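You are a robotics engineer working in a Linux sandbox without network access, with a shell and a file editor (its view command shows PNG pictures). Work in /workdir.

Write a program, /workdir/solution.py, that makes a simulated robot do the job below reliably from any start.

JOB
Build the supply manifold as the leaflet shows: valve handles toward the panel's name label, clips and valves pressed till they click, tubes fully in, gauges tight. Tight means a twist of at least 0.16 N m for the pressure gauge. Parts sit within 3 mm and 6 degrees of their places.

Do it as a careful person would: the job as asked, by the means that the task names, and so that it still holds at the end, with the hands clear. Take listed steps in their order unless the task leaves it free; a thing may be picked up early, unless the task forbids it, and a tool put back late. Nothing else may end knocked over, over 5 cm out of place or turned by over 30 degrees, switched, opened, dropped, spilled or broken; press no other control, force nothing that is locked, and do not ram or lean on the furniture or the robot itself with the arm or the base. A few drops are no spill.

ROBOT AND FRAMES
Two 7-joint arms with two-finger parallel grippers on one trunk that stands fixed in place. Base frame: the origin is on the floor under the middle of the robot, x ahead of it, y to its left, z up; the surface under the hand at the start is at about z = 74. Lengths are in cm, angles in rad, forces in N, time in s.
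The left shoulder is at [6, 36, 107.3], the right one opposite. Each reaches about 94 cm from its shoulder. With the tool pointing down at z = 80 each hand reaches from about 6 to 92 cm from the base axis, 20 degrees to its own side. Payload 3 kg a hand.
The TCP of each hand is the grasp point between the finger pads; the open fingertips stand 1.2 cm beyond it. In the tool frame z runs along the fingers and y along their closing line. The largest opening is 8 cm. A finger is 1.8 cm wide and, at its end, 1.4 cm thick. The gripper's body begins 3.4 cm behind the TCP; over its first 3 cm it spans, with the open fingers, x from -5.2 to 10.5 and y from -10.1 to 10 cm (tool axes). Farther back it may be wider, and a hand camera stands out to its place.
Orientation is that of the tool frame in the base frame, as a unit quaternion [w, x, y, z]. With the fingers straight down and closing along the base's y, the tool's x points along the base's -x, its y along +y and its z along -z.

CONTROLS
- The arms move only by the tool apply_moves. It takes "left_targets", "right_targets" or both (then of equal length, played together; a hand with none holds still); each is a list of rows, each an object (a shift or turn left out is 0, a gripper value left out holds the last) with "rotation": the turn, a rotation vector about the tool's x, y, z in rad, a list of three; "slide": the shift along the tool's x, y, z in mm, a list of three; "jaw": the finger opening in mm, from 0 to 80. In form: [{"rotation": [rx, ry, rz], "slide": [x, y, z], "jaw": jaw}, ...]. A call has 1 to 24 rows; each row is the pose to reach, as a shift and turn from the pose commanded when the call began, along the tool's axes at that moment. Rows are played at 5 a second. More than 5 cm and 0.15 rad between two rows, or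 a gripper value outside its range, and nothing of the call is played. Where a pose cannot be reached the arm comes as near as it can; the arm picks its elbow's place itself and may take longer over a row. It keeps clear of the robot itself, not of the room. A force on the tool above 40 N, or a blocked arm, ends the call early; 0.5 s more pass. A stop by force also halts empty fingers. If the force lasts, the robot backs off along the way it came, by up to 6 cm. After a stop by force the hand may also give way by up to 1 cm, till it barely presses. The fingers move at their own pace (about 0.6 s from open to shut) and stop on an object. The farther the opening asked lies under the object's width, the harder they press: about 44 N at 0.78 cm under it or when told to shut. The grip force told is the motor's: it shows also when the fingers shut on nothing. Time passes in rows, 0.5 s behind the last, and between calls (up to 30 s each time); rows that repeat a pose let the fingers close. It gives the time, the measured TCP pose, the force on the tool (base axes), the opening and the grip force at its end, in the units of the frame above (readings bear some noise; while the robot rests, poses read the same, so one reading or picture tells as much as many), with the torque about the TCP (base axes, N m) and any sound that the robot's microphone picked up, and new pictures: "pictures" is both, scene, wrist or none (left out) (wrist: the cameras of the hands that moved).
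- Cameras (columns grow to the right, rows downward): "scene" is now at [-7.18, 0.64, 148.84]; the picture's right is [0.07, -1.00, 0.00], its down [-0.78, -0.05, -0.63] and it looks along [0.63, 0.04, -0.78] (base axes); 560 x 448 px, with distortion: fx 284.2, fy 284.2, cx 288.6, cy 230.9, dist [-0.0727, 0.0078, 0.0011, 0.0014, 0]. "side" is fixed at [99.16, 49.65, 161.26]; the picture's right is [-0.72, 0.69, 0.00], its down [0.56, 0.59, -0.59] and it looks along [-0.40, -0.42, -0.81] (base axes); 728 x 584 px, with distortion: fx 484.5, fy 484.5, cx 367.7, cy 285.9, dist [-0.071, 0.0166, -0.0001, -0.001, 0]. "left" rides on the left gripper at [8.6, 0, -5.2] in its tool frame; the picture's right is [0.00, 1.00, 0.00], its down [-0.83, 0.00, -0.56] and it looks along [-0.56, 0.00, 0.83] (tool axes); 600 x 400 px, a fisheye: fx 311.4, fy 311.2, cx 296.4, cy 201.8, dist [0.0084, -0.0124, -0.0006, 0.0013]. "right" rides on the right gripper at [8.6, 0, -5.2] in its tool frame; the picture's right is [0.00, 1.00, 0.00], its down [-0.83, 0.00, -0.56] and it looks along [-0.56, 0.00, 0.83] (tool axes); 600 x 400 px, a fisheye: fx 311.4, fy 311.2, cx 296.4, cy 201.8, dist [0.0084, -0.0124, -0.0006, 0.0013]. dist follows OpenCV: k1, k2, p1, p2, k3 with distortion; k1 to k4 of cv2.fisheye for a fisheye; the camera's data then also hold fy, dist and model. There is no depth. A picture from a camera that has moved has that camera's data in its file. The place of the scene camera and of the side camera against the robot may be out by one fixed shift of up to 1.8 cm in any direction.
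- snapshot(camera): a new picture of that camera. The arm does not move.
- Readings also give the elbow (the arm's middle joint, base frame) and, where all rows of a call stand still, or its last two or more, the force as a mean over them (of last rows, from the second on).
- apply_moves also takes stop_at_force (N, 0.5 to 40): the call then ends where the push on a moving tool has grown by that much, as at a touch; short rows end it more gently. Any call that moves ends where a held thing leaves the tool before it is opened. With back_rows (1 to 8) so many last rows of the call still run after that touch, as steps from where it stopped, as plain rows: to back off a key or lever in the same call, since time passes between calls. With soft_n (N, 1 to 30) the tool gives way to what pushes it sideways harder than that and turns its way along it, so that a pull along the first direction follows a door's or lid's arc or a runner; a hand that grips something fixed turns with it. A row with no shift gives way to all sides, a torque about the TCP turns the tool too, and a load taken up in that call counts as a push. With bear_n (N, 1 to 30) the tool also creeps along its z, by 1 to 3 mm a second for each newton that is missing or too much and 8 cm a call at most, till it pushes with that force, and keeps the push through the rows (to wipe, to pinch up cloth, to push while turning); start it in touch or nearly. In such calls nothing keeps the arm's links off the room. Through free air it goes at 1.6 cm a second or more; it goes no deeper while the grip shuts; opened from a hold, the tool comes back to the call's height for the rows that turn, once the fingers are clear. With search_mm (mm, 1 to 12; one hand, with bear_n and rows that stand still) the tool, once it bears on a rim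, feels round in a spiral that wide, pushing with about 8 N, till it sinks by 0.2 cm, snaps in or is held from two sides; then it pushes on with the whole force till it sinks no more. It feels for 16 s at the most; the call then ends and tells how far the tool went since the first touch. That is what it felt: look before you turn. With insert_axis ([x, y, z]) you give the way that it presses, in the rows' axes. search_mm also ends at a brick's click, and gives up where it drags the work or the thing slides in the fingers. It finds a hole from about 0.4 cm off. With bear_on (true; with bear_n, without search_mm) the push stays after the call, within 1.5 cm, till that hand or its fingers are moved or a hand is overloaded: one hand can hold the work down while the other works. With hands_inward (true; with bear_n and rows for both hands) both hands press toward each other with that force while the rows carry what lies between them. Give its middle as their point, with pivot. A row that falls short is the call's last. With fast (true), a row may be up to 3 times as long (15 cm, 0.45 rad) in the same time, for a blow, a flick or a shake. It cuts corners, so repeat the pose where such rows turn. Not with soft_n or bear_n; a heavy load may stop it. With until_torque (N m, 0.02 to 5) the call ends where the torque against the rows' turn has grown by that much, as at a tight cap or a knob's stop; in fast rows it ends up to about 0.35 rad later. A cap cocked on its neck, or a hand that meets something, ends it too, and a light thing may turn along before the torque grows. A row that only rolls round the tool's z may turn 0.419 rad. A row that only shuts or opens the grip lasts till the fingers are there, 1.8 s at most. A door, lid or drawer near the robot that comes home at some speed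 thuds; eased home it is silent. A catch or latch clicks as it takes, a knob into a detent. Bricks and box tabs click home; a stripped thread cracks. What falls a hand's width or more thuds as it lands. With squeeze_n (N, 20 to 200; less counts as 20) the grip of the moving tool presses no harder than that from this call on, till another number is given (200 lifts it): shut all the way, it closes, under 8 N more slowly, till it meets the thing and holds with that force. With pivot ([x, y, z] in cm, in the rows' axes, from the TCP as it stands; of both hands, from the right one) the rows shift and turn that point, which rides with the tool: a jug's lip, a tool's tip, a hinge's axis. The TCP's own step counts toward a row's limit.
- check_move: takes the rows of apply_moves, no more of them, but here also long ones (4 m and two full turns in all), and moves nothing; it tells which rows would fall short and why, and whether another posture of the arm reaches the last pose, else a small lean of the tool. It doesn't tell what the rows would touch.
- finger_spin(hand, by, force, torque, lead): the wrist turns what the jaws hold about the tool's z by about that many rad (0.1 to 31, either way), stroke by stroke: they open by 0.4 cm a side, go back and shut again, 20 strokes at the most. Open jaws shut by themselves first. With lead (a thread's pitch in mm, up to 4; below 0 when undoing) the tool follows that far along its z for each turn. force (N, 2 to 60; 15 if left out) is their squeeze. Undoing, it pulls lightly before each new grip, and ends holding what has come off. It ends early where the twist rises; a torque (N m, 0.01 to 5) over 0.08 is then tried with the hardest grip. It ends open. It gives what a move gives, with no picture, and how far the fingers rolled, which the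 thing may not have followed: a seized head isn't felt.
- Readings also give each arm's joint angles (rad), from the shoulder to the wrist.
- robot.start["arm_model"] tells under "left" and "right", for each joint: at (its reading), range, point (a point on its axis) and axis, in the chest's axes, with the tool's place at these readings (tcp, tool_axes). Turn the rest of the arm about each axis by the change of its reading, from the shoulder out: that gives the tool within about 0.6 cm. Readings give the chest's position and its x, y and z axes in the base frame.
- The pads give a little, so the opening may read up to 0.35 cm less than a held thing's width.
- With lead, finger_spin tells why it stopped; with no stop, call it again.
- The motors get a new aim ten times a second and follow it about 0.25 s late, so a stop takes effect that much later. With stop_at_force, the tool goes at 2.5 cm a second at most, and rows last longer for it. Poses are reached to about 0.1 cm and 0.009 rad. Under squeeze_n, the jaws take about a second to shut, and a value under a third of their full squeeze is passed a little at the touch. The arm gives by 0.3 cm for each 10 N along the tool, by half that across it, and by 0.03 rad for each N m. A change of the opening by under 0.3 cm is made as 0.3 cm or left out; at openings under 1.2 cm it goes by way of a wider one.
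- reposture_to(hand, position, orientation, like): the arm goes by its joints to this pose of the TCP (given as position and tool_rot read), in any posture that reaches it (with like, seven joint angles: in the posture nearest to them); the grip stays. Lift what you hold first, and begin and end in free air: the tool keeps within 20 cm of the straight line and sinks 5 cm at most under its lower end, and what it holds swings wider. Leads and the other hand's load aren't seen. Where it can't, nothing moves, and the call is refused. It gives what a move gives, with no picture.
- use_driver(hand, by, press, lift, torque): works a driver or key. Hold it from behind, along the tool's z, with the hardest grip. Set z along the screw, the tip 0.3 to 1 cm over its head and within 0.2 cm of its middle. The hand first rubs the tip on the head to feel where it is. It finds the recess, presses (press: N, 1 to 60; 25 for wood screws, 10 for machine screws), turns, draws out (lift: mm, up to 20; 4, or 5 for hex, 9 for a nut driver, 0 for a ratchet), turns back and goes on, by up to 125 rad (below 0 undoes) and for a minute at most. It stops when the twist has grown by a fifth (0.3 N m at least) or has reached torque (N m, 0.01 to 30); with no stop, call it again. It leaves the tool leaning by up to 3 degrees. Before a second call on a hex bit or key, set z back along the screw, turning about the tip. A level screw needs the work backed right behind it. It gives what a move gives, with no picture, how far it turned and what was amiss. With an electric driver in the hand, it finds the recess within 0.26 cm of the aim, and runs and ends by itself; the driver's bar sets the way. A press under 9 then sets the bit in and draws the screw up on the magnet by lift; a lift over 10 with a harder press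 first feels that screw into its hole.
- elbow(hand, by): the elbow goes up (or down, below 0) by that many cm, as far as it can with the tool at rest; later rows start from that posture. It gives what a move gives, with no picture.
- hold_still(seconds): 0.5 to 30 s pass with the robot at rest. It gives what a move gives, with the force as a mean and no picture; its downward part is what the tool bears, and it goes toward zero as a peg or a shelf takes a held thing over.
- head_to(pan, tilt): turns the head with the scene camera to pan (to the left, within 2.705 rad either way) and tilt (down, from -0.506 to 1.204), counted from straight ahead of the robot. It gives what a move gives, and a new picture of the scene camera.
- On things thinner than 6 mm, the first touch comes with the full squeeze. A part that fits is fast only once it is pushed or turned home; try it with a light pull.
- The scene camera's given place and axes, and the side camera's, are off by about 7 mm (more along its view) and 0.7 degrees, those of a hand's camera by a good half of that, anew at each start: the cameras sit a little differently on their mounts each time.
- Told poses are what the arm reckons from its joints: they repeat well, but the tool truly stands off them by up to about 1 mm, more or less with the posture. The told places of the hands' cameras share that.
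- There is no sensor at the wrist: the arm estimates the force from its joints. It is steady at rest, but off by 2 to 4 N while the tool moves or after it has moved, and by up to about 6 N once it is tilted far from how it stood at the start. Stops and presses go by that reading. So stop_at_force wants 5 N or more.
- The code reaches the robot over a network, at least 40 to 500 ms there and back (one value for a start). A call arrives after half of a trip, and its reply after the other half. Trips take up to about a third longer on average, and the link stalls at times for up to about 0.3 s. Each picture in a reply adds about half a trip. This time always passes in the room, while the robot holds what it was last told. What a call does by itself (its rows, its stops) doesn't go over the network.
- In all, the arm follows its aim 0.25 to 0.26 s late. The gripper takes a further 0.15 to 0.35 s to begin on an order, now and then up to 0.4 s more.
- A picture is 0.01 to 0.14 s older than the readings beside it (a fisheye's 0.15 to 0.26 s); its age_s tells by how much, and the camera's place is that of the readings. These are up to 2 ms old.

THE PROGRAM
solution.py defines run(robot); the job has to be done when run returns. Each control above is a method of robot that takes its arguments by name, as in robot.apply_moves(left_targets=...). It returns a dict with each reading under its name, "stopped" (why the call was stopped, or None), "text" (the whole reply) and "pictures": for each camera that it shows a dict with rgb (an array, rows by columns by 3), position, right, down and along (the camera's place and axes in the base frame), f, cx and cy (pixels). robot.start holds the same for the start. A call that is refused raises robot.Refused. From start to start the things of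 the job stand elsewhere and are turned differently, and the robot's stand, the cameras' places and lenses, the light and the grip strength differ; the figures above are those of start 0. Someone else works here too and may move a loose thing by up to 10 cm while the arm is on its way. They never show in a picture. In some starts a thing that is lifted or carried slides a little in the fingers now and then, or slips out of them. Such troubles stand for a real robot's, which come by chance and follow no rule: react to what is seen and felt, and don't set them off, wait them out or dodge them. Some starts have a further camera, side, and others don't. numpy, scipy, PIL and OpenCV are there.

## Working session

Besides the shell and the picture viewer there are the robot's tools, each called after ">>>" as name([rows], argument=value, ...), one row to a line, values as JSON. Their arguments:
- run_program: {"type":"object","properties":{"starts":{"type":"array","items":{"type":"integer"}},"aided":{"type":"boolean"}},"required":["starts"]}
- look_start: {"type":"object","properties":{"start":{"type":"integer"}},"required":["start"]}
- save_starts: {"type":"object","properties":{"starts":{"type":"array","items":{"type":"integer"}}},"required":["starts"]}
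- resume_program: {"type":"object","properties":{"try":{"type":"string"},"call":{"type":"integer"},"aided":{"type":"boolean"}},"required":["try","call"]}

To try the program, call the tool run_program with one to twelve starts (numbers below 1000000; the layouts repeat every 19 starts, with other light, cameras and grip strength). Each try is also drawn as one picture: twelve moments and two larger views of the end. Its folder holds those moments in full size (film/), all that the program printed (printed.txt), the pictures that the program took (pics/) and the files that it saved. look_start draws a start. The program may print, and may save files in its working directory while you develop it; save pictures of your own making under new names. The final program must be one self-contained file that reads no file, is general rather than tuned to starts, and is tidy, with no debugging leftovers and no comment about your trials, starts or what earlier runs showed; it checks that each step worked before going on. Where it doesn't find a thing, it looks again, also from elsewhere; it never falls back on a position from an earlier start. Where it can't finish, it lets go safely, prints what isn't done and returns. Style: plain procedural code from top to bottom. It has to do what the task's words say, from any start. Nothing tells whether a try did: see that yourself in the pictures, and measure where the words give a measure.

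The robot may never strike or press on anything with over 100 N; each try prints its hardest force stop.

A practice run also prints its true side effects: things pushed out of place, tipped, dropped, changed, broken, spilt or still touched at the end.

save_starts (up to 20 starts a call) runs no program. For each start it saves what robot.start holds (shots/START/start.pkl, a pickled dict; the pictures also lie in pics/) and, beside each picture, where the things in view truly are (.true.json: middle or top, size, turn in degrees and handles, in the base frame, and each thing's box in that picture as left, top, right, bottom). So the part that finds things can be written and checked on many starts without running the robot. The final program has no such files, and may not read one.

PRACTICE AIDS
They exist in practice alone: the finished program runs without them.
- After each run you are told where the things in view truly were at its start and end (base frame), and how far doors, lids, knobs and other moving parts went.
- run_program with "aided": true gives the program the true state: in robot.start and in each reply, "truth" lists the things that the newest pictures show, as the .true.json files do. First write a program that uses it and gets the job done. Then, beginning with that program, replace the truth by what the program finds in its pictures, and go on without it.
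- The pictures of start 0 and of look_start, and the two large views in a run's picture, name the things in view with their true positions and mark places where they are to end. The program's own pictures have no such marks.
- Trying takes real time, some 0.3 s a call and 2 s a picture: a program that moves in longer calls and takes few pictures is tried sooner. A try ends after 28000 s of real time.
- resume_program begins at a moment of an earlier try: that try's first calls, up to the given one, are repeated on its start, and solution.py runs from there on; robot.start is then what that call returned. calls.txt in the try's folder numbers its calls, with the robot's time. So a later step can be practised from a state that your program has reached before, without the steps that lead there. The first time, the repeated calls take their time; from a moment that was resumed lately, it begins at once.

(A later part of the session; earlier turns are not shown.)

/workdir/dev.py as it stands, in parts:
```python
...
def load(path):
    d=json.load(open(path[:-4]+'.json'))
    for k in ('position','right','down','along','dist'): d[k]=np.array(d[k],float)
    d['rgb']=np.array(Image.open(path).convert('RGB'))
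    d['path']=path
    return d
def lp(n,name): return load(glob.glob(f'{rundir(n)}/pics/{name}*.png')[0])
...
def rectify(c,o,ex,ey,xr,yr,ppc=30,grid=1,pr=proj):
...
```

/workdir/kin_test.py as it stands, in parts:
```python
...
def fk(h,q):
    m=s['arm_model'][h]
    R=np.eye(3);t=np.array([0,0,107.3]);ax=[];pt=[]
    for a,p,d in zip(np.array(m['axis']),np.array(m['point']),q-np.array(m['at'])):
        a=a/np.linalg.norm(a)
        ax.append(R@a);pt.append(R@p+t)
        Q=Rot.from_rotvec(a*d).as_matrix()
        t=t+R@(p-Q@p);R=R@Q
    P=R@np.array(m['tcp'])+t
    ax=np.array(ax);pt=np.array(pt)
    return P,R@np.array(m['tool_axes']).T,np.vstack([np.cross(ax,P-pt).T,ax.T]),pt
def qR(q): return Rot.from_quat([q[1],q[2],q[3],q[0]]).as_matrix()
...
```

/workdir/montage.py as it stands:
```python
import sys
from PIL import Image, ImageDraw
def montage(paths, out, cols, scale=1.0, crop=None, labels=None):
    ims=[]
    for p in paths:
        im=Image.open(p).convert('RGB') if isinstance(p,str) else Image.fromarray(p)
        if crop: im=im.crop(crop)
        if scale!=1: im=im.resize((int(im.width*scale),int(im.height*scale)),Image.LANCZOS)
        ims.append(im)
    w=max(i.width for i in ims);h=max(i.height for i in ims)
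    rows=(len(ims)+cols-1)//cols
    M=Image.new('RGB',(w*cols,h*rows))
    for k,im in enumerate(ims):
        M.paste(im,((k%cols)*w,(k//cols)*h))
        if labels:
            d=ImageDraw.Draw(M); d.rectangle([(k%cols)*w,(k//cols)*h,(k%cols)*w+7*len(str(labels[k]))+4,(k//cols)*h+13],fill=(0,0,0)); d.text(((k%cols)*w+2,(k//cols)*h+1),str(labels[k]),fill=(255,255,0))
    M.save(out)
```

```bash
cd /workdir; mkdir -p src; cat > src/a_head.py <<'EOF'
"""Builds the supply manifold with two arms and their hand cameras.

Lengths are in cm and angles in rad. A pose is a 4 x 4 matrix; most helpers also take stacks of them.
"""
import itertools
import math
from types import SimpleNamespace

import cv2
import numpy as np
from scipy import ndimage
from scipy.spatial.transform import Rotation

ARMS = ("left", "right")
OTHER = {"left": "right", "right": "left"}
SIDE = {"left": 1.0, "right": -1.0}
X, Y, Z = np.eye(3)

state = SimpleNamespace()


class Setback(Exception):
    """A step did not work out; the caller may look again and retry it."""


# ---------------------------------------------------------------- poses

def norm(v):
    return np.linalg.norm(v, axis=-1)


def unit(v):
    v = np.asarray(v, float)
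    return v / np.maximum(norm(v), 1e-12)[..., None]


def pose(position=(0, 0, 0), rotation=np.eye(3)):
    position, rotation = np.asarray(position, float), np.asarray(rotation, float)
    out = np.zeros(np.broadcast_shapes(position.shape[:-1], rotation.shape[:-2]) + (4, 4))
    out[..., :3, :3], out[..., :3, 3], out[..., 3, 3] = rotation, position, 1.0
    return out


def shift(x=0.0, y=0.0, z=0.0):
    return pose(np.stack(np.broadcast_arrays(x, y, z), -1))


def spin(vector):
    """The pose that turns by a rotation vector."""
    vector = np.asarray(vector, float)
    matrix = Rotation.from_rotvec(vector.reshape(-1, 3)).as_matrix()
    return pose(rotation=matrix.reshape(vector.shape + (3,)))


def turn(axis, angle):
    return spin(np.asarray(angle, float)[..., None] * axis)


def turn_vector(poses):
    vector = Rotation.from_matrix(poses[..., :3, :3].reshape(-1, 3, 3)).as_rotvec()
    return vector.reshape(poses.shape[:-2] + (3,))


def inverse(poses):
    back = np.swapaxes(poses[..., :3, :3], -1, -2)
    return pose(-(back @ poses[..., :3, 3:])[..., 0], back)


def place(poses, points):
    """Points (n, 3) carried by a pose, or by each of a stack of poses."""
    return np.asarray(points, float) @ np.swapaxes(poses[..., :3, :3], -1, -2) + poses[..., None, :3, 3]


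def frame(position, z_axis, x_hint):
    z_axis = unit(z_axis)
    y_axis = unit(np.cross(z_axis, x_hint))
    return pose(position, np.stack(np.broadcast_arrays(np.cross(y_axis, z_axis), y_axis, z_axis), -1))


def moved(poses, offset):
    """Poses shifted along the base's axes."""
    return pose(poses[..., :3, 3] + offset, poses[..., :3, :3])


def gap(first, second):
    """Distance and angle between poses."""
    step = inverse(first) @ second
    return norm(step[..., :3, 3]), norm(turn_vector(step))


def blend(first, second, shares):
    step = inverse(first) @ second
    shares = np.asarray(shares, float)[:, None]
    return first @ moved(spin(shares * turn_vector(step)), shares * step[:3, 3])


def combinations(*choices):
    """All products of one pose from each stack, in order."""
    out = np.eye(4)[None]
    for stack in choices:
        out = (out[:, None] @ np.reshape(stack, (1, -1, 4, 4))).reshape(-1, 4, 4)
    return out


DOWN = turn(Y, math.pi)


EOF
cat > src/b_kin.py <<'EOF'
# ---------------------------------------------------------------- the arms' kinematics

def read_arm_model(arm):
    told = state.reply["arm_model"][arm]
    chest = pose(state.reply["chest position"], np.transpose(state.reply["chest axes"]))
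    axes = unit(np.array(told["axis"]) @ chest[:3, :3].T)
    cross = np.array([np.cross(np.eye(3), axis) for axis in axes])
    tool = chest @ frame(told["tcp"], told["tool_axes"][2], told["tool_axes"][0])
    return SimpleNamespace(at=np.array(told["at"]), limits=np.array(told["range"]), axes=axes, cross=cross,
                           points=place(chest, told["point"]), tool=tool)


def forward(arm, angles):
    """Tool poses, Jacobians and joint centres for a stack of joint angles."""
    model = state.model[arm]
    change = (angles - model.at)[..., None, None]
    turns = np.eye(3) + np.sin(change) * model.cross + (1 - np.cos(change)) * (model.cross @ model.cross)
    links = pose(model.points - (turns @ model.points[..., None])[..., 0], turns)
    for joint in range(1, 7):
        links[:, joint] = links[:, joint - 1] @ links[:, joint]
    axes = (links[..., :3, :3] @ model.axes[..., None])[..., 0]
    centres = (links[..., :3, :3] @ model.points[..., None])[..., 0] + links[..., :3, 3]
    tool = links[:, 6] @ model.tool
    jacobian = np.concatenate([np.cross(axes, tool[:, None, :3, 3] - centres) / 30, axes], -1)
    return tool, np.swapaxes(jacobian, 1, 2), centres


def track(arm, angles, goals, rounds, free=np.ones(7)):
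    """Least joint motion toward the goals, as the arm makes it. Gives the angles and what is missed."""
    for done in range(rounds + 1):
        tool, jacobian, _ = forward(arm, angles)
        error = np.concatenate([(goals[:, :3, 3] - tool[:, :3, 3]) / 30, turn_vector(goals @ inverse(tool))], 1)
        if done == rounds:
            return angles, norm(error) * 30
        jacobian = jacobian * free
        across = np.swapaxes(jacobian, 1, 2)
        step = (across @ np.linalg.solve(jacobian @ across + 2e-4 * np.eye(6), error[..., None]))[..., 0]
        angles = angles + step / np.maximum(1.0, np.abs(step).max(1, keepdims=True) / 0.5)


def joint_room(arm, angles):
    """How far the tightest joint is from its end; a stretched elbow counts as an end."""
    low, high = state.model[arm].limits.T
    return np.minimum(np.minimum(angles - low, high - angles).min(-1), angles[..., 3] - 0.62)


def posture(arm, goals):
    """Elbow-up joint angles for the goals, and their room to the joints' ends (below 0: out of reach)."""
    model = state.model[arm]
    ahead = goals[:, :3, 3] - 15 * goals[:, :3, 2] - model.points[0]
    angles = np.tile([0.0, 0.2, 0.0, 2.0, 0.0, 1.0, -0.8], (len(goals), 1))
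    angles[:, 0] = np.arctan2(ahead[:, 1], ahead[:, 0]) * model.axes[0, 2]
    tool = forward(arm, angles)[0]
    swing = np.cross(tool[:, :3, 2], goals[:, :3, 2])
    swing = unit(swing) * np.arctan2(norm(swing), (tool[:, :3, 2] * goals[:, :3, 2]).sum(1))[:, None]
    roll = turn_vector(inverse(spin(swing) @ tool) @ goals)[:, 2]
    angles[:, 6] += roll * np.sign(model.axes[6] @ model.tool[:3, 2])
    angles, missed = track(arm, angles, goals, 10, free=np.array([1, 1, 0, 1, 1, 1, 1.0]))
    middle = model.limits[6].mean()
    angles[:, 6] = (angles[:, 6] - middle + math.pi) % (2 * math.pi) - math.pi + middle
    return angles, np.where(missed < 0.05, joint_room(arm, angles), -1.0)


def follow(arm, start, paths):
    """Joint angles along a stack of tool paths, and each path's least room to the joints' ends."""
    angles = np.broadcast_to(start, (len(paths), 7))
    trail, room = [], np.full(len(paths), np.inf)
    for index in range(paths.shape[1]):
        angles, missed = track(arm, angles, paths[:, index], 2)
        room = np.minimum(room, np.where(missed < 0.3, joint_room(arm, angles), -1.0))
        trail.append(angles)
    return np.stack(trail, 1), room


EOF
cat > t1.py <<'EOF'
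exec(open('src/a_head.py').read()+open('src/b_kin.py').read())
import pickle,time,dev,glob
L=pickle.load(open('runs/005_start3/log.pkl','rb'))
state.reply=L[0][1]
state.model={a:read_arm_model(a) for a in ARMS}
np.set_printoptions(precision=3,suppress=True,linewidth=200)
for h,r in L[1:8]:
    q=np.array([r[h+'_joint angles']]); T=forward(h,q)[0]
    print(h,T[0,:3,3]-r[h+'_position'],q,*posture(h,T))
G=combinations(shift(np.arange(30,96,5.),0,0),shift(0,np.arange(-30,60,5.),80),turn(Z,np.arange(12)*np.pi/6),DOWN)
t=time.time();q,room=posture('left',G);print(len(G),time.time()-t)
print((room>0.1).reshape(14,18,12).sum(2))
# camera in tool
for f in sorted(glob.glob('runs/005_start3/pics/0[0-3]*left.png')):
    c=dev.load(f)
    C=pose(c['position'],np.array([c['right'],c['down'],c['along']]).T)
    best=min(L,key=lambda e:norm(np.array(e[1]['left_position'])-(C@inverse(pose([8.6,0,-5.2],np.array([[0,1,0],[-0.8265,0,-0.5630],[-0.5630,0,0.8265]]).T)))[:3,3]))[1]
    q=best['left_tool_rot'];T=pose(best['left_position'],Rotation.from_quat(q[1:]+q[:1]).as_matrix())
    M=inverse(T)@C;print(M[:3,3],M[:3,2],M[:3,0])
EOF
python3 t1.py
```

```text
right [-0.047  0.066 -0.073] [[ 0.337 -0.07   0.251  2.29   0.019  0.922  0.576]] [[ 0.59  -0.068  0.     2.29  -0.003  0.922  0.592]] [0.747]
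left [-0.005  0.011 -0.024] [[ 0.141 -0.225 -0.216  2.531  1.026  1.196 -2.225]] [[-0.085 -0.218  0.     2.527  1.058  1.235 -2.245]] [0.51]
right [0.027 0.021 0.057] [[ 0.335 -0.068  0.25   2.286  0.021  0.922  0.571]] [[ 0.587 -0.066  0.     2.286 -0.     0.922  0.587]] [0.751]
left [0.021 0.006 0.051] [[ 0.288 -0.288 -0.028  2.47   1.159  1.049 -1.991]] [[ 0.258 -0.288  0.     2.469  1.165  1.056 -1.994]] [0.568]
right [-0.031  0.074 -0.007] [[ 0.36  -0.066  0.227  2.285  0.021  0.923 -0.213]] [[ 0.589 -0.064  0.     2.285  0.002  0.923 -0.199]] [0.752]
left [-0.004  0.02  -0.025] [[ 0.288 -0.284 -0.03   2.468  1.159  1.049 -1.991]] [[ 0.255 -0.284  0.     2.467  1.165  1.057 -1.994]] [0.57]
right [ 0.06  -0.036 -0.007] [[ 0.384 -0.068  0.202  2.288  0.017  0.92  -0.998]] [[ 0.588 -0.067  0.     2.288 -0.     0.92  -0.985]] [0.749]
3024 0.1960749626159668
[[11 11 11 10 10 10 10 11 11  0  0  0  0  0  0  0  0  0]
 [10 10 10 10 10 10 11 11 11 10 10  0  0  0  0  0  0 10]
 [10 10 10 10 10 11 11 11 11 10 10 11 11 10 11 11 11 10]
 [10 10 10 11 11 11 11 11 10 10 11 11 11 10 10 11 11 10]
 [10 10 11 11 11 11 11 10 10 10 11 11 11 10 10 11 11 10]
 [ 0 11 11 11 11 11 10 10 10 11 11 11 11 10 10 11 11 11]
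 [ 0  0 11 11 11 11 10 10 10 11 11 11 10 10 10 11 11 11]
 [ 0  0  0 11 11 10 10 10 10 11 11 11 10 10 10 11 11 11]
 [ 0  0  0  0 10 10 10 10 11 11 11 11 10 10 10 11 11 11]
 [ 0  0  0  0  0  0 10 10 11 11 11 11 10 10 10 11 11 11]
 [ 0  0  0  0  0  0  0  0 11 11 11 11 10 10 10 11 11 11]
 [ 0  0  0  0  0  0  0  0  0  0  0 11 10 10 10 10  0  0]
 [ 0  0  0  0  0  0  0  0  0  0  0  0  0  0  0  0  0  0]
 [ 0  0  0  0  0  0  0  0  0  0  0  0  0  0  0  0  0  0]]
[ 8.71  -0.033 -5.127] [-0.561  0.002  0.827] [ 0.001  1.    -0.002]
[ 8.682 -0.06  -5.108] [-0.56   0.001  0.829] [ 0.     1.    -0.001]
[ 8.691  0.04  -5.103] [-0.56   0.001  0.828] [ 0.     1.    -0.001]
[ 8.653 -0.041 -5.189] [-0.56   0.01   0.829] [-0.002  1.    -0.014]
[ 8.652  0.019 -5.153] [-0.56   0.001  0.828] [ 0.     1.    -0.001]
[ 8.596  0.03  -5.107] [-0.56   0.001  0.828] [ 0.     1.    -0.001]
[ 8.763  0.015 -5.119] [-0.565  0.003  0.825] [ 0.003  1.    -0.002]
[ 8.686 -0.057 -5.092] [-0.561  0.     0.828] [-0.     1.    -0.001]
[ 8.666  0.045 -5.1  ] [-0.561 -0.001  0.828] [0.001 1.    0.001]
[ 8.68  -0.055 -5.103] [-0.561 -0.001  0.828] [0.    1.    0.002]
[ 8.677 -0.067 -5.092] [-0.561  0.001  0.828] [ 0.     1.    -0.001]
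```

```bash
cd /workdir; python3 - <<'EOF'
from dev import *
ims=[rectify(lp(4,'007'),[58.1,3,75.8],[0,-1,0],[1,0,0],(-18,18),(-10,10),27),
rectify(lp(4,'007'),[58.1,3,80.7],[0,-1,0],[1,0,0],(-18,18),(-10,10),27),
rectify(lp(4,'051'),[59.7,47.3,74.9],[0.99,0.139,0],[0,0,1],(-18,18),(-3,8),27),
rectify(lp(4,'051'),[60,39.7,74.9],[1,-0.07,0],[0,0,1],(-6,6),(-0.5,6.2),80,0.5),
]
montage(ims,'v/a.png',2)
EOF
```

```text
(no output)
```

View /workdir/v/a.png

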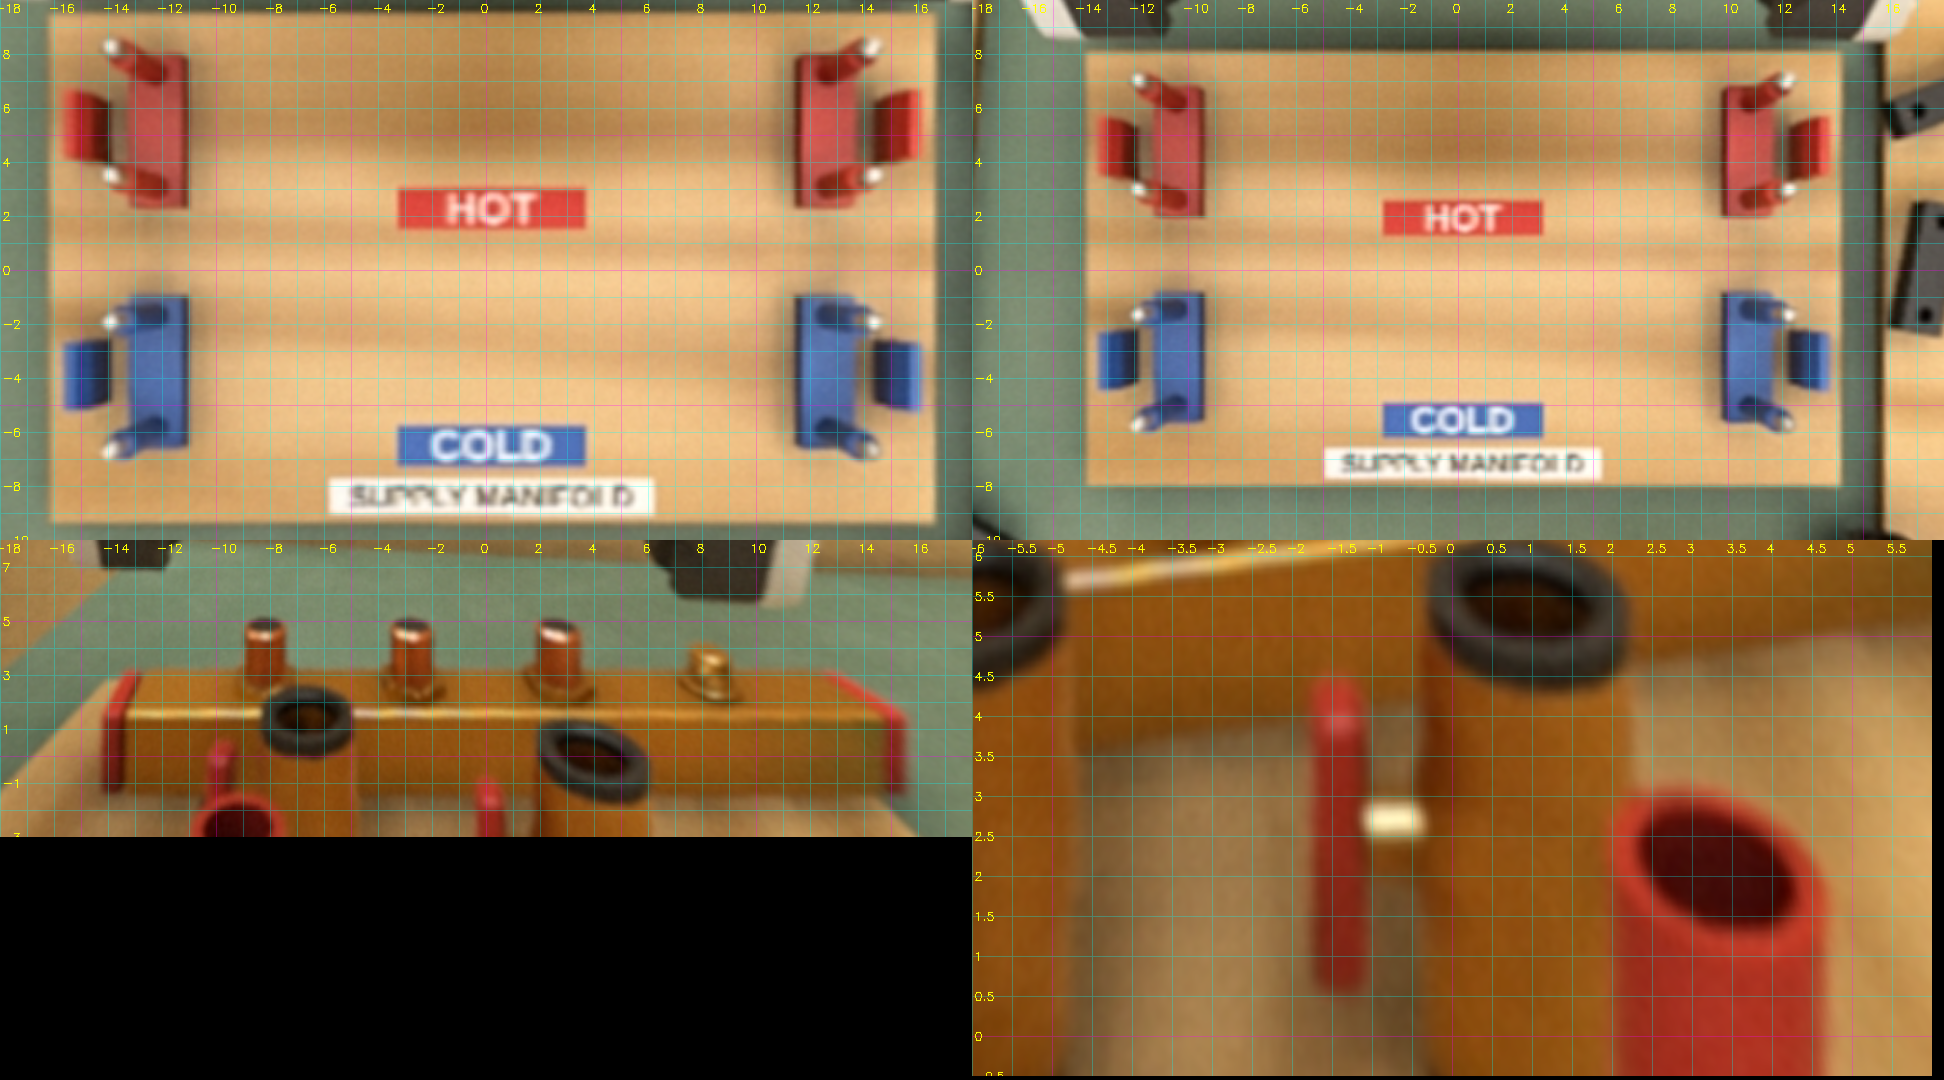

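```bash
cd /workdir; cat > src/c_shapes.py <<'EOF'
# ---------------------------------------------------------------- shapes of the parts and of the hand

TABLE = 74.0
BOARD = 0.9
ROW = {"red": 5.0, "blue": -3.8}
SADDLE, PIN = 12.1, 2.05
STUBS, NIPPLE = (-8.25, -2.75, 2.75), 8.25
HEADER_SEAT = 4.2


def box(centre, size, colour, turned=np.eye(4)):
    return SimpleNamespace(round=False, pose=shift(*centre) @ turned, half=np.array(size) / 2, colour=colour)


def rod(centre, radius, length, colour, turned=np.eye(4)):
    return SimpleNamespace(round=True, pose=shift(*centre) @ turned, colour=colour,
                           half=np.array([radius, radius, length / 2]))


def panel_shape(colour):
    solids = [box((0, 0, 0.9), (33, 19, 1.8), "wood"), box((0, -8.45, 1.8), (12.2, 1.4, 0.02), "white")]
    for colour, row in ROW.items():
        solids.append(box((0, row - 2.8, 1.8), (7, 1.5, 0.02), colour))
        for end in (-1, 1):
            solids.append(box((end * SADDLE, row, 2.25), (2.0, 5.5, 0.9), colour))
            solids.append(box((end * 14.4, row, 3.05), (0.5, 2.4, 2.5), colour))
            for side in (-1, 1):
                solids.append(rod((end * SADDLE, row + side * PIN, 4.2), 0.5, 3.0, colour))
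                solids.append(rod((end * SADDLE, row + side * PIN, 6.2), 0.3, 1.0, "steel"))
    return solids


def header_shape(colour):
    solids = [box((0, 0, 0), (27, 3, 3), "brass"), rod((NIPPLE, 0, 2.2), 0.5, 1.4, "brass")]
    solids += [box((end * 13.75, 0, 0), (0.5, 3, 3), colour) for end in (-1, 1)]
    for along in STUBS:
        solids += [rod((along, 0, 1.65), 1.1, 0.3, "brass"), rod((along, 0, 2.8), 0.75, 2.0, "copper")]
    return solids


def clip_shape(colour):
    return [box((0, 0, 0), (1.8, 5.8, 1.2), "black")]


def gauge_shape(colour):
    return [rod((0, 0, 1.05), 2.1, 2.1, "black"), rod((0, 0, 2.1), 1.85, 0.1, "white"),
            rod((0, 0, -1.1), 0.9, 2.2, "brass")]


def valve_shape(colour):
    return [rod((0, 0, 0), 1.3, 5.2, "brass"), rod((0, 0, 2.77), 1.2, 0.35, "black"),
            rod((0, 0, -2.77), 1.2, 0.35, "black"), rod((0, -1.7, 0), 0.35, 0.9, "brass", turn(X, math.pi / 2)),
            box((0, -2.4, 0), (0.9, 0.6, 3.5), colour)]


def tube_shape(colour):
    return [rod((0, 0, 0), 0.8, 7.5, colour)]


SHAPES = {"panel": panel_shape, "header": header_shape, "clip": clip_shape, "gauge": gauge_shape,
          "valve": valve_shape, "tube": tube_shape}

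PALM = [box((0, 0, -4.9), (4.4, 20.6, 3.0), None), box((0, 0, -9.0), (6.0, 20.8, 5.2), None),
        box((-4.0, 0, -6.5), (2.5, 3.4, 4.0), None), box((9.3, 0, -6.4), (2.6, 2.6, 2.6), None, turn(Y, -0.6)),
        box((5.6, 0, -8.0), (7.0, 1.0, 1.0), None, turn(Y, -0.4)), box((0, 0, -13.5), (6.4, 19, 4.4), None),
        rod((0, 0, -19), 4.6, 16, None)]


def finger_shape(opening):
    solids = []
    for side in (-1, 1):
        solids += [box((0, side * (opening / 2 + 0.73), 0.3), (1.8, 1.46, 1.8), None),
                   box((0, side * (opening / 2 + 1.4), -1.1), (2.0, 1.4, 1.0), None),
                   box((0, side * (opening / 2 + 1.7), -2.5), (2.1, 1.9, 1.8), None)]
    return solids


def surface(solids, spacing):
    """Points on the solids' surfaces, edges included."""
    points = []
    for solid in solids:
        ticks = [np.linspace(-half, half, 1 + math.ceil(2 * half / spacing)) for half in solid.half]
        if solid.round:
            rings = [(solid.half[0], z) for z in ticks[2]]
            rings += [(radius, end * solid.half[2]) for radius in ticks[0][:-1] if radius >= 0 for end in (-1, 1)]
            own = np.array([(radius * math.cos(angle), radius * math.sin(angle), z) for radius, z in rings
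                            for angle in np.linspace(0, 2 * math.pi, 2 + int(7 * radius / spacing))[:-1]])
        else:
            own = np.stack(np.meshgrid(*ticks), -1).reshape(-1, 3)
            own = own[(np.abs(own) > solid.half - 1e-9).any(1)]
        points.append(place(solid.pose, own))
    return np.concatenate(points)


def distance_to(solids, points):
    """Distance from points (..., 3) to the nearest solid; below 0 inside."""
    nearest = np.inf
    for solid in solids:
        own = (points - solid.pose[:3, 3]) @ solid.pose[:3, :3]
        if solid.round:
            beyond = np.stack([norm(own[..., :2]), np.abs(own[..., 2])], -1) - solid.half[1:]
        else:
            beyond = np.abs(own) - solid.half
        nearest = np.minimum(nearest, norm(np.maximum(beyond, 0)) + np.minimum(beyond.max(-1), 0))
    return nearest


def new_thing(kind, colour, where, solids=None):
    solids = solids or SHAPES[kind](colour)
    return SimpleNamespace(kind=kind, colour=colour, pose=where, solids=solids, fitted=False,
                           dense=surface(solids, 0.18), points=surface(solids, 0.5))


PALM_POINTS = np.concatenate([surface(PALM[:5], 0.8), surface(PALM[5:], 1.5)])


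EOF
cat > src/d_move.py <<'EOF'
# ---------------------------------------------------------------- free space

CELL, CORNER, CELLS = 0.2, np.array([10.0, -90.0]), (600, 900)
MARGINS = (0.1, 0.3, 0.6, 1.0, 2.0)


def cells_of(points):
    cells = ((points[..., :2] - CORNER) / CELL).astype(int)
    return np.clip(cells[..., 0], 0, CELLS[0] - 1), np.clip(cells[..., 1], 0, CELLS[1] - 1)


def disc(radius):
    span = np.arange(-math.ceil(radius), math.ceil(radius) + 1)
    return (np.hypot(span[:, None], span) <= radius + 0.01).astype(np.uint8)


def height_map(without=()):
    """The height of everything known to stand on the table."""
    heights = state.ground.copy()
    carried = [hold.thing for hold in state.holds.values()]
    for thing in state.things:
        if not any(thing is other for other in (*without, *carried)):
            points = place(thing.pose, thing.dense)
            np.maximum.at(heights, cells_of(points), points[:, 2].astype(np.float32))
    return heights


def obstacles(without=()):
    """Height maps, widened by each of the margins."""
    heights = height_map(without)
    return [cv2.dilate(heights, disc(margin / CELL)) for margin in MARGINS]


def room_around(maps, poses, points, above=1.0):
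    """The widest margin that the points keep at each pose; `above` scales its upright part."""
    room = np.zeros(len(poses))
    for first in range(0, len(poses), 500):
        there = place(poses[first:first + 500], points)
        rows, columns = cells_of(there)
        alive = np.arange(len(there))
        for margin, heights in zip(MARGINS, maps):
            alive = alive[(there[alive, :, 2] - heights[rows[alive], columns[alive]]).min(1) > above * margin + 0.05]
            room[first + alive] = margin
    return room


def link_balls(arm, angles):
    """Centres of balls along the upper arm, the forearm and the wrist."""
    centres = forward(arm, angles)[2]
    upper = [centres[:, 0] + share * (centres[:, 3] - centres[:, 0]) for share in (0.0, 0.5)]
    fore = [centres[:, 3] + share * (centres[:, 5] - centres[:, 3]) for share in np.linspace(0, 1, 6)]
    return np.stack(upper + fore + [centres[:, 6]], 1)


def links_clear(maps, arm, angles):
    under = unit([(math.cos(angle), math.sin(angle), -slope) for slope in (0.3, 1.2) for angle in range(6)] + [-Z])
    points = link_balls(arm, angles)[:, 2:8, None] + 7.5 * under
    return (points[..., 2] > maps[-1][cells_of(points)] + 1.0).all((1, 2))


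def arms_apart(arm, angles, other_angles):
    """Rough distance between the arms, hands included."""
    def balls(which, at):
        hand = place(forward(which, at)[0], [(0, -6, -7), (0, 6, -7), (6, 0, -6), (0, 0, -2)])
        return np.concatenate([link_balls(which, at), hand], 1)
    own, other = balls(arm, angles), balls(OTHER[arm], other_angles)
    radii = np.array([8.5] * 8 + [6.0] * 5)
    return (norm(own[:, :, None] - other[:, None]) - radii[:, None] - radii).min((1, 2))


# ---------------------------------------------------------------- moving

def tool_pose(arm):
    w, x, y, z = state.reply[f"{arm}_tool_rot"]
    return pose(state.reply[f"{arm}_position"], Rotation.from_quat([x, y, z, w]).as_matrix())


def joints(arm):
    return np.array(state.reply[f"{arm}_joint angles"])


def opening(arm):
    return state.reply[f"{arm}_opening"]


def command(control, **arguments):
    try:
        state.reply = getattr(state.robot, control)(**arguments)
    except state.robot.Refused as refusal:
        raise Setback(f"{control} was refused: {refusal}")
    return state.reply


def rows_for(arm, path, jaw=None):
    steps = inverse(tool_pose(arm)) @ path
    grip = {} if jaw is None else {"jaw": float(np.clip(jaw * 10, 0, 80))}
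    return [{"rotation": rotation.tolist(), "slide": (step[:3, 3] * 10).tolist(), **grip}
            for step, rotation in zip(steps, turn_vector(steps))]


def play(arm, path, jaw=None, **options):
    return command("apply_moves", **{f"{arm}_targets": rows_for(arm, np.asarray(path), jaw)}, **options)


def paced(corners, pace):
    """Poses through the corners, at most `pace` cm apart and with a like limit on their turn."""
    distances, angles = gap(corners[:-1], corners[1:])
    marks = np.concatenate([[0], np.cumsum(np.maximum(distances / pace, angles / min(0.125, pace * 0.05)) + 1e-6)])
    path = []
    for mark in np.linspace(0, marks[-1], 1 + math.ceil(marks[-1]))[1:]:
        leg = min(np.searchsorted(marks, mark) - 1, len(corners) - 2)
        path.append(blend(corners[leg], corners[leg + 1], [(mark - marks[leg]) / (marks[leg + 1] - marks[leg])])[0])
    return np.array(path)


def glide(arm, corners, pace=2.0, jaw=None, **options):
    """Moves through the given poses and checks that the tool got there."""
    path = paced(np.concatenate([tool_pose(arm)[None], np.reshape(corners, (-1, 4, 4))]), pace)
    for leg in np.array_split(path, math.ceil(len(path) / 20)):
        reply = play(arm, np.concatenate([leg, leg[-1:]]), jaw, **options)
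        distance, angle = gap(tool_pose(arm), leg[-1])
        if reply["stopped"] or distance > 0.6 or angle > 0.04:
            raise Setback(f"the {arm} hand did not get to its aim ({reply['stopped'] or 'it fell short'})")


def set_jaws(arm, width, **options):
    play(arm, [tool_pose(arm)] * 5, width, **options)


def carried_points(arm):
    points = [PALM_POINTS[::3], surface(finger_shape(opening(arm)), 1.0)]
    if arm in state.holds:
        hold = state.holds[arm]
        points.append(place(inverse(hold.grasp), hold.thing.points[::2]))
    return np.concatenate(points)


def routes(arm, goal, goal_angles):
    """Ways to the goal, the plainest first: up, across with the wrist's natural turn, and down."""
    start, angles = tool_pose(arm), joints(arm)
    shares = np.linspace(0, 1, 25)[:, None]
    turning = forward(arm, angles + shares * (goal_angles - angles))[0]
    turning[0], turning[-1] = start, goal
    found = []
    for height, inward in itertools.product((0, 88, 93, 98, 104, 111), (0, 8, -10)):
        ends = [np.append(end[:2, 3], max(end[2, 3], height)) for end in (start, goal)]
        line = ends[0] + shares * (ends[1] - ends[0])
        line += inward * np.sin(math.pi * shares) * unit((state.model[arm].points[0] - line) * [1, 1, 0])
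        across = pose(line, turning[:, :3, :3])
        legs = np.linspace(0, 1, 6)
        found.append(np.concatenate([blend(start, across[0], legs), across[1:-1], blend(across[-1], goal, legs)]))
    found = np.array(found)
    return found[np.argsort(gap(found[:, :-1], found[:, 1:])[0].sum(1), kind="stable")]


def plan_travel(arm, goal, maps):
    angles, room = posture(arm, goal[None])
    if room[0] < 0.03:
        return None
    paths = routes(arm, goal, angles[0])
    trails, rooms = follow(arm, joints(arm), paths)
    points, other = carried_points(arm), joints(OTHER[arm])[None]
    for path, trail in zip(paths[rooms > 0.02], trails[rooms > 0.02]):
        fine = paced(path, 1.2)
        kept, apart = room_around(maps, fine, points), arms_apart(arm, trail, other)
        lifting = np.minimum(norm(fine[:, :2, 3] - path[0, :2, 3]) + gap(fine, path[0])[1] * 10,
                             norm(fine[:, :2, 3] - path[-1, :2, 3]) + gap(fine, path[-1])[1] * 10)
        if ((kept >= np.minimum(lifting - 0.2, 2.0)).all() and links_clear(maps, arm, trail).all()
                and apart.min() >= min(3.0, apart[0], apart[-1]) - 0.5):
            return path
    return None


def straighten_elbow(arm):
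    """Gives the arm its elbow-up posture again, with the tool at rest."""
    here = tool_pose(arm)
    angles, room = posture(arm, here[None])
    if room[0] > 0.03 and 0.35 < np.abs(angles[0] - joints(arm)).max() < 2.5:
        x, y, z, w = Rotation.from_matrix(here[:3, :3]).as_quat().tolist()
        command("reposture_to", hand=arm, position=here[:3, 3].tolist(), orientation=[w, x, y, z],
                like=angles[0].tolist())


def rest_pose(arm):
    return shift(38, SIDE[arm] * 50, 110) @ DOWN


def travel(arm, goal, jaw=None):
    """Takes the hand through free air to the goal; the other hand makes way if need be."""
    maps = obstacles()
    path = plan_travel(arm, goal, maps)
    if path is None and gap(tool_pose(OTHER[arm]), rest_pose(OTHER[arm]))[0] > 2:
        aside = plan_travel(OTHER[arm], rest_pose(OTHER[arm]), maps)
        if aside is not None:
            glide(OTHER[arm], aside, 4.0)
            path = plan_travel(arm, goal, maps)
    for height in (100, 110):
        if path is None:
            between = shift(52, SIDE[arm] * 22, height) @ DOWN
            detour = plan_travel(arm, between, maps)
            if detour is not None:
                glide(arm, detour, 4.0)
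                straighten_elbow(arm)
                path = plan_travel(arm, goal, maps)
    if path is None:
        raise Setback(f"no clear way for the {arm} hand")
    glide(arm, path, 3.0 if arm in state.holds else 4.0, jaw)


EOF
cat > src/x_dev.py <<'EOF'
# ---- dev helpers
import pickle, time
CAMERA = frame((8.6, 0, -5.2), (-0.563, 0, 0.8265), Y)
LOG=[]
def dev_init(robot):
    state.robot, state.reply = robot, robot.start
    state.model = {arm: read_arm_model(arm) for arm in ARMS}
    state.holds = {}; state.things=[]
    state.ground = np.full(CELLS, TABLE, np.float32)
    state.shots=[]
def truth(name,k=0):
    t=[t for t in state.robot.start['truth'] if name in t['name']][k]
    return np.array(t['centre']), math.radians(t['yaw'])
def rough_world(top=82.6):
    c,_=truth('panel')
    xs=CORNER[0]+CELL*np.arange(CELLS[0])
    state.ground[:]=top
    ys=CORNER[1]+CELL*np.arange(CELLS[1])
    x0=max(t['centre'][0] for t in state.robot.start['truth'] if 'header' in t['name'] or 'panel' in t['name'])+12
    state.ground[:,np.abs(ys-c[1])<26]=np.clip(TABLE+(xs-x0)*1.8,top,104)[:,None]
def view_pose(target,dist,az,tilt):
    R=turn(Z,az)@turn(Y,0.598-tilt)@DOWN
    C=R@CAMERA
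    return moved(R,np.array(target,float)-C[:3,2]*dist-C[:3,3])
def shot(arm,tag=None):
    r=command('snapshot',camera=arm)
    p=r['pictures'][arm]
    state.shots.append(dict(p,arm=arm,tag=tag,tool={a:tool_pose(a) for a in ARMS},q={a:joints(a) for a in ARMS},opening={a:opening(a) for a in ARMS}))
def dev_look(arm,target,dist,az,tilt,tag=None):
    T=view_pose(target,dist,az,tilt)
    if room_around(obstacles(),T[None],carried_points(arm))[0]<0.3 or posture(arm,T[None])[1][0]<0.05:
        print('skip',arm,target,dist,az,tilt); return
    try:
        travel(arm,T); shot(arm,tag)
    except Setback as e: print(e,arm,target,dist,az,tilt)
def dev_save():
    pickle.dump(state.shots,open('shots.pkl','wb'))
EOF
cat > e1.py <<'EOF'
def say(tag):
    r=state.reply
    print(tag,[l for l in r['text'].split('\n') if not l.startswith(('left_','right_','chest','head','clock','left joints','right joints'))],r['stopped'],r['clock'])
def show(tag,flip=False):
    # left hand holds a thing; right camera looks at it from several sides
    for az in (0,1.571,3.0):
        travel('left',shift(50,6,104)@turn(Z,az)@DOWN)
        dev_look('right',(50,6,102.5),18,1.571,1.571,tag)
    shot('left',tag)
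    T=frame((50,6,104),(0,-1,0),(0,0,1))
    travel('right',shift(50,-22,108)@turn(Z,1.571)@turn(Y,-0.97)@DOWN)
    travel('left',T)
    dev_look('right',(50,4,104),17,1.571,1.571,tag)
    dev_look('right',(50,4,104),17,1.571,1.2,tag)
    travel('right',shift(50,-22,108)@turn(Z,1.571)@turn(Y,-0.97)@DOWN)
def grab(T,w,tag):
    travel('left',moved(T,Z*12),jaw=w)
    glide('left',T,1.5)
    set_jaws('left',0); say('closed')
    print(tag,'opening',opening('left'),state.reply['left_gripper_force'])
    glide('left',moved(T,Z*14),1.5)
    show(tag)
    travel('left',moved(T,Z*14))
    glide('left',moved(T,Z*0.1),1.5)
    set_jaws('left',w)
    glide('left',moved(T,Z*14),1.5)
def run(robot):
    dev_init(robot); rough_world()
    t0=time.time()
    travel('left',rest_pose('left'))
    r=command('snapshot',camera='right'); print(r.keys())
    c,_=truth('panel')
    for az in (0,-1.5,0.7,2.0): dev_look('right',(c[0],c[1]-3,77),28,az,0.3,'panel')
    for az,tilt in ((0,0.6),(0,1.1),(-1.4,0.6),(-1.4,1.1),(1.57,0.6),(1.57,1.1),(0.7,1.0)):
        dev_look('right',(c[0],c[1]-12,79),19,az,tilt,'saddle')
    c,_=truth('blue ended')
    for az,tilt in ((0,0.3),(0,0.9),(-1.4,0.6),(-1.4,1.1),(1.57,0.6),(1.57,1.1)):
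        dev_look('right',(c[0],c[1],78),22,az,tilt,'header')
    for dx in (-8,8):
        for az,tilt in ((-1.4,1.1),(1.57,1.1)): dev_look('right',(c[0]+dx,c[1],80),18,az,tilt,'header')
    print(time.time()-t0)
    c,y=truth('clip',1); grab(shift(c[0],c[1],76.4)@turn(Z,y-math.pi/2)@DOWN,3.5,'clip')
    c,y=truth('gauge'); grab(shift(c[0],c[1],78.7)@turn(Z,0)@DOWN,6,'gauge')
    c,y=truth('red tube',0); grab(shift(c[0],c[1],81.8)@turn(Z,1.571)@DOWN,3.5,'tube')
    c,y=truth('red handled',2); grab(shift(c[0]+0.65,c[1],80.3)@turn(Z,0)@DOWN,4,'valve')
    print(time.time()-t0)
    dev_save()
EOF
cat src/a_head.py src/b_kin.py src/c_shapes.py src/d_move.py src/x_dev.py e1.py > solution.py
```

```text
(no output)
```

>>> run_program(starts=[3], aided=true)

```text
start 3: the program crashed; ended at 3 s after 2 calls; force stops 0; side effects: none; picture: runs/007_start3/film.png
truly, at the start (base frame, cm): manifold panel middle [58.1, 3.0, 77.4], turned -90.0 degrees; red ended header middle [59.7, 47.3, 77.5], turned 8.0 degrees; red tube middle [46.2, 34.7, 78.6], turned -94.0 degrees; red tube middle [53.2, 34.2, 78.6], turned -94.0 degrees; red tube middle [60.2, 33.7, 78.6], turned -94.0 degrees; blue ended header middle [57.0, -36.8, 77.5], turned 0.0 degrees; blue tube middle [46.5, -24.0, 78.6], turned -90.0 degrees; blue tube middle [53.5, -24.0, 78.6], turned -90.0 degrees; blue tube middle [60.5, -24.0, 78.6], turned -90.0 degrees; red handled valve middle [40.7, 34.7, 75.4], turned 16.0 degrees; red handled valve middle [53.0, 40.2, 77.8], turned -94.0 degrees; red handled valve middle [60.0, 39.7, 77.8], turned -94.0 degrees; pressure gauge middle [71.7, 38.1, 77.0], turned 85.0 degrees; bracket clip middle [46.5, 26.0, 75.3], turned 144.0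 degrees; bracket clip middle [68.5, 30.1, 75.5], turned 120.0 degrees; blue handled valve middle [42.4, -30.8, 76.1], turned -72.0 degrees
truly, at the end (base frame, cm): manifold panel middle [58.1, 3.0, 77.4], turned -90.0 degrees; red ended header middle [59.7, 47.3, 77.5], turned 8.0 degrees; red tube middle [46.2, 34.7, 78.6], turned -94.0 degrees; red tube middle [53.2, 34.2, 78.6], turned -94.0 degrees; red tube middle [60.2, 33.7, 78.6], turned -94.0 degrees; blue ended header middle [57.0, -36.8, 77.5], turned 0.0 degrees; blue tube middle [46.5, -24.0, 78.6], turned -90.0 degrees; blue tube middle [53.5, -24.0, 78.6], turned -90.0 degrees; blue tube middle [60.5, -24.0, 78.6], turned -90.0 degrees; red handled valve middle [40.7, 34.7, 75.4], turned 16.0 degrees; red handled valve middle [53.0, 40.2, 77.8], turned -94.0 degrees; red handled valve middle [60.0, 39.7, 77.8], turned -94.0 degrees; pressure gauge middle [71.7, 38.1, 77.0], turned 85.0 degrees; bracket clip middle [46.5, 26.0, 75.3], turned 144.0 degrees; bracket clip middle [68.5, 30.1, 75.5], turned 120.0 degrees; blue handled valve middle [42.4, -30.8, 76.1], turned -72.0 degrees
dict_keys(['stopped', 'text', 'taken', 'truth', 'pictures'])
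Traceback (most recent call last):
  File "solution.py", line 576, in run
    for az in (0,-1.5,0.7,2.0): dev_look('right',(c[0],c[1]-3,77),28,az,0.3,'panel')
                                ~~~~~~~~^^^^^^^^^^^^^^^^^^^^^^^^^^^^^^^^^^^^^^^^^^^^
  File "solution.py", line 537, in dev_look
    if room_around(obstacles(),T[None],carried_points(arm))[0]<0.3 or posture(arm,T[None])[1][0]<0.05:
                                       ~~~~~~~~~~~~~~^^^^^
  File "solution.py", line 428, in carried_points
    points = [PALM_POINTS[::3], surface(finger_shape(opening(arm)), 1.0)]
                                                     ~~~~~~~^^^^^
  File "solution.py", line 380, in opening
    return state.reply[f"{arm}_opening"]
           ~~~~~~~~~~~^^^^^^^^^^^^^^^^^^
KeyError: 'right_opening'
```

```bash
cd /workdir; sed -i "s/r=command('snapshot',camera=arm)/r=state.robot.snapshot(camera=arm)/" src/x_dev.py; sed -i "/r=command('snapshot',camera='right')/d" e1.py; cat src/a_head.py src/b_kin.py src/c_shapes.py src/d_move.py src/x_dev.py e1.py > solution.py
```

```text
(no output)
```

>>> run_program(starts=[3], aided=true)

```text
start 3: the program crashed; ended at 90 s after 47 calls; force stops 0; side effects: pm hot clip is still touched; picture: runs/008_start3/film.png
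truly, at the start (base frame, cm): manifold panel middle [58.1, 3.0, 77.4], turned -90.0 degrees; red ended header middle [59.7, 47.3, 77.5], turned 8.0 degrees; red tube middle [46.2, 34.7, 78.6], turned -94.0 degrees; red tube middle [53.2, 34.2, 78.6], turned -94.0 degrees; red tube middle [60.2, 33.7, 78.6], turned -94.0 degrees; blue ended header middle [57.0, -36.8, 77.5], turned 0.0 degrees; blue tube middle [46.5, -24.0, 78.6], turned -90.0 degrees; blue tube middle [53.5, -24.0, 78.6], turned -90.0 degrees; blue tube middle [60.5, -24.0, 78.6], turned -90.0 degrees; red handled valve middle [40.7, 34.7, 75.4], turned 16.0 degrees; red handled valve middle [53.0, 40.2, 77.8], turned -94.0 degrees; red handled valve middle [60.0, 39.7, 77.8], turned -94.0 degrees; pressure gauge middle [71.7, 38.1, 77.0], turned 85.0 degrees; bracket clip middle [46.5, 26.0, 75.3], turned 144.0 degrees; bracket clip middle [68.5, 30.1, 75.5], turned 120.0 degrees; blue handled valve middle [42.4, -30.8, 76.1], turned -72.0 degrees
truly, at the end (base frame, cm): manifold panel middle [58.1, 3.0, 77.4], turned -90.0 degrees; red ended header middle [59.7, 47.3, 77.5], turned 8.0 degrees; red tube middle [46.2, 34.7, 78.6], turned -94.0 degrees; red tube middle [53.2, 34.2, 78.6], turned -94.0 degrees; red tube middle [60.2, 33.7, 78.6], turned -94.0 degrees; blue ended header middle [57.0, -36.8, 77.5], turned 0.0 degrees; blue tube middle [46.5, -24.0, 78.6], turned -90.0 degrees; blue tube middle [53.5, -24.0, 78.6], turned -90.0 degrees; blue tube middle [60.5, -24.0, 78.6], turned -90.0 degrees; red handled valve middle [40.7, 34.7, 75.4], turned 15.0 degrees; red handled valve middle [53.0, 40.2, 77.8], turned -94.0 degrees; red handled valve middle [60.0, 39.7, 77.8],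 turned -94.0 degrees; pressure gauge middle [71.7, 38.1, 77.0], turned 85.0 degrees; bracket clip middle [46.5, 26.0, 75.3], turned 144.0 degrees; bracket clip middle [51.9, 22.0, 109.1], turned 90.0 degrees; blue handled valve middle [42.4, -30.8, 76.1], turned -72.0 degrees
skip right (np.float64(58.1), np.float64(-9.0), 79) 19 -1.4 1.1
skip right (np.float64(57.0), np.float64(-36.8), 78) 22 -1.4 1.1
skip right (np.float64(49.0), np.float64(-36.8), 80) 18 -1.4 1.1
skip right (np.float64(65.0), np.float64(-36.8), 80) 18 -1.4 1.1
63.49665832519531
closed [] None 72.8
clip opening 1.71 31.8
Traceback (most recent call last):
  File "solution.py", line 584, in run
    c,y=truth('clip',1); grab(shift(c[0],c[1],76.4)@turn(Z,y-math.pi/2)@DOWN,3.5,'clip')
                         ~~~~^^^^^^^^^^^^^^^^^^^^^^^^^^^^^^^^^^^^^^^^^^^^^^^^^^^^^^^^^^^
  File "solution.py", line 565, in grab
    show(tag)
    ~~~~^^^^^
  File "solution.py", line 550, in show
    travel('left',shift(50,6,104)@turn(Z,az)@DOWN)
    ~~~~~~^^^^^^^^^^^^^^^^^^^^^^^^^^^^^^^^^^^^^^^^
  File "solution.py", line 503, in travel
    raise Setback(f"no clear way for the {arm} hand")
<run_path>.Setback: no clear way for the left hand
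```

```bash
cd /workdir; sed -i "s/for az in (0,1.571,3.0):/for az in (0,-1.571,-3.0):/; s/T=frame((50,6,104),(0,-1,0),(0,0,1))/T=frame((50,6,104),(0,-1,0),(-1,0,0))/; s/turn(Z,1.571)@DOWN,3.5,'tube'/turn(Z,-1.571)@DOWN,3.5,'tube'/" e1.py; cat src/a_head.py src/b_kin.py src/c_shapes.py src/d_move.py src/x_dev.py e1.py > solution.py
```

```text
(no output)
```

>>> run_program(starts=[3], aided=true)

```text
start 3: the program ran to its end; ended at 280 s after 141 calls; force stops 0; side effects: none; picture: runs/009_start3/film.png
truly, at the start (base frame, cm): manifold panel middle [58.1, 3.0, 77.4], turned -90.0 degrees; red ended header middle [59.7, 47.3, 77.5], turned 8.0 degrees; red tube middle [46.2, 34.7, 78.6], turned -94.0 degrees; red tube middle [53.2, 34.2, 78.6], turned -94.0 degrees; red tube middle [60.2, 33.7, 78.6], turned -94.0 degrees; blue ended header middle [57.0, -36.8, 77.5], turned 0.0 degrees; blue tube middle [46.5, -24.0, 78.6], turned -90.0 degrees; blue tube middle [53.5, -24.0, 78.6], turned -90.0 degrees; blue tube middle [60.5, -24.0, 78.6], turned -90.0 degrees; red handled valve middle [40.7, 34.7, 75.4], turned 16.0 degrees; red handled valve middle [53.0, 40.2, 77.8], turned -94.0 degrees; red handled valve middle [60.0, 39.7, 77.8], turned -94.0 degrees; pressure gauge middle [71.7, 38.1, 77.0], turned 85.0 degrees; bracket clip middle [46.5, 26.0, 75.3], turned 144.0 degrees; bracket clip middle [68.5, 30.1, 75.5], turned 120.0 degrees; blue handled valve middle [42.4, -30.8, 76.1], turned -72.0 degrees
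truly, at the end (base frame, cm): manifold panel middle [58.1, 3.0, 77.4], turned -90.0 degrees; red ended header middle [59.7, 47.3, 77.5], turned 8.0 degrees; red tube middle [46.2, 34.7, 78.6], turned -97.0 degrees; red tube middle [53.2, 34.2, 78.6], turned -94.0 degrees; red tube middle [60.2, 33.7, 78.6], turned -94.0 degrees; blue ended header middle [57.0, -36.8, 77.5], turned 0.0 degrees; blue tube middle [46.5, -24.0, 78.6], turned -90.0 degrees; blue tube middle [53.5, -24.0, 78.6], turned -90.0 degrees; blue tube middle [60.5, -24.0, 78.6], turned -90.0 degrees; red handled valve middle [40.7, 34.7, 75.4], turned 4.0 degrees; red handled valve middle [53.0, 40.2, 77.8], turned -94.0 degrees; red handled valve middle [60.0, 39.8, 77.8], turned -94.0 degrees; pressure gauge middle [71.6, 38.1, 77.0], turned 81.0 degrees; bracket clip middle [46.5, 26.0, 75.3], turned 144.0 degrees; bracket clip middle [68.4, 30.1, 75.5], turned 120.0 degrees; blue handled valve middle [42.4, -30.8, 76.1], turned -72.0 degrees
skip right (np.float64(58.1), np.float64(-9.0), 79) 19 -1.4 1.1
skip right (np.float64(57.0), np.float64(-36.8), 78) 22 -1.4 1.1
skip right (np.float64(49.0), np.float64(-36.8), 80) 18 -1.4 1.1
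skip right (np.float64(65.0), np.float64(-36.8), 80) 18 -1.4 1.1
57.59465932846069
closed [] None 72.0
clip opening 1.71 31.4
closed [] None 125.8
gauge opening 4.1 32.6
closed [] None 179.8
tube opening 1.58 31.9
closed [] None 234.9
valve opening 2.56 31.7
270.9256191253662
```

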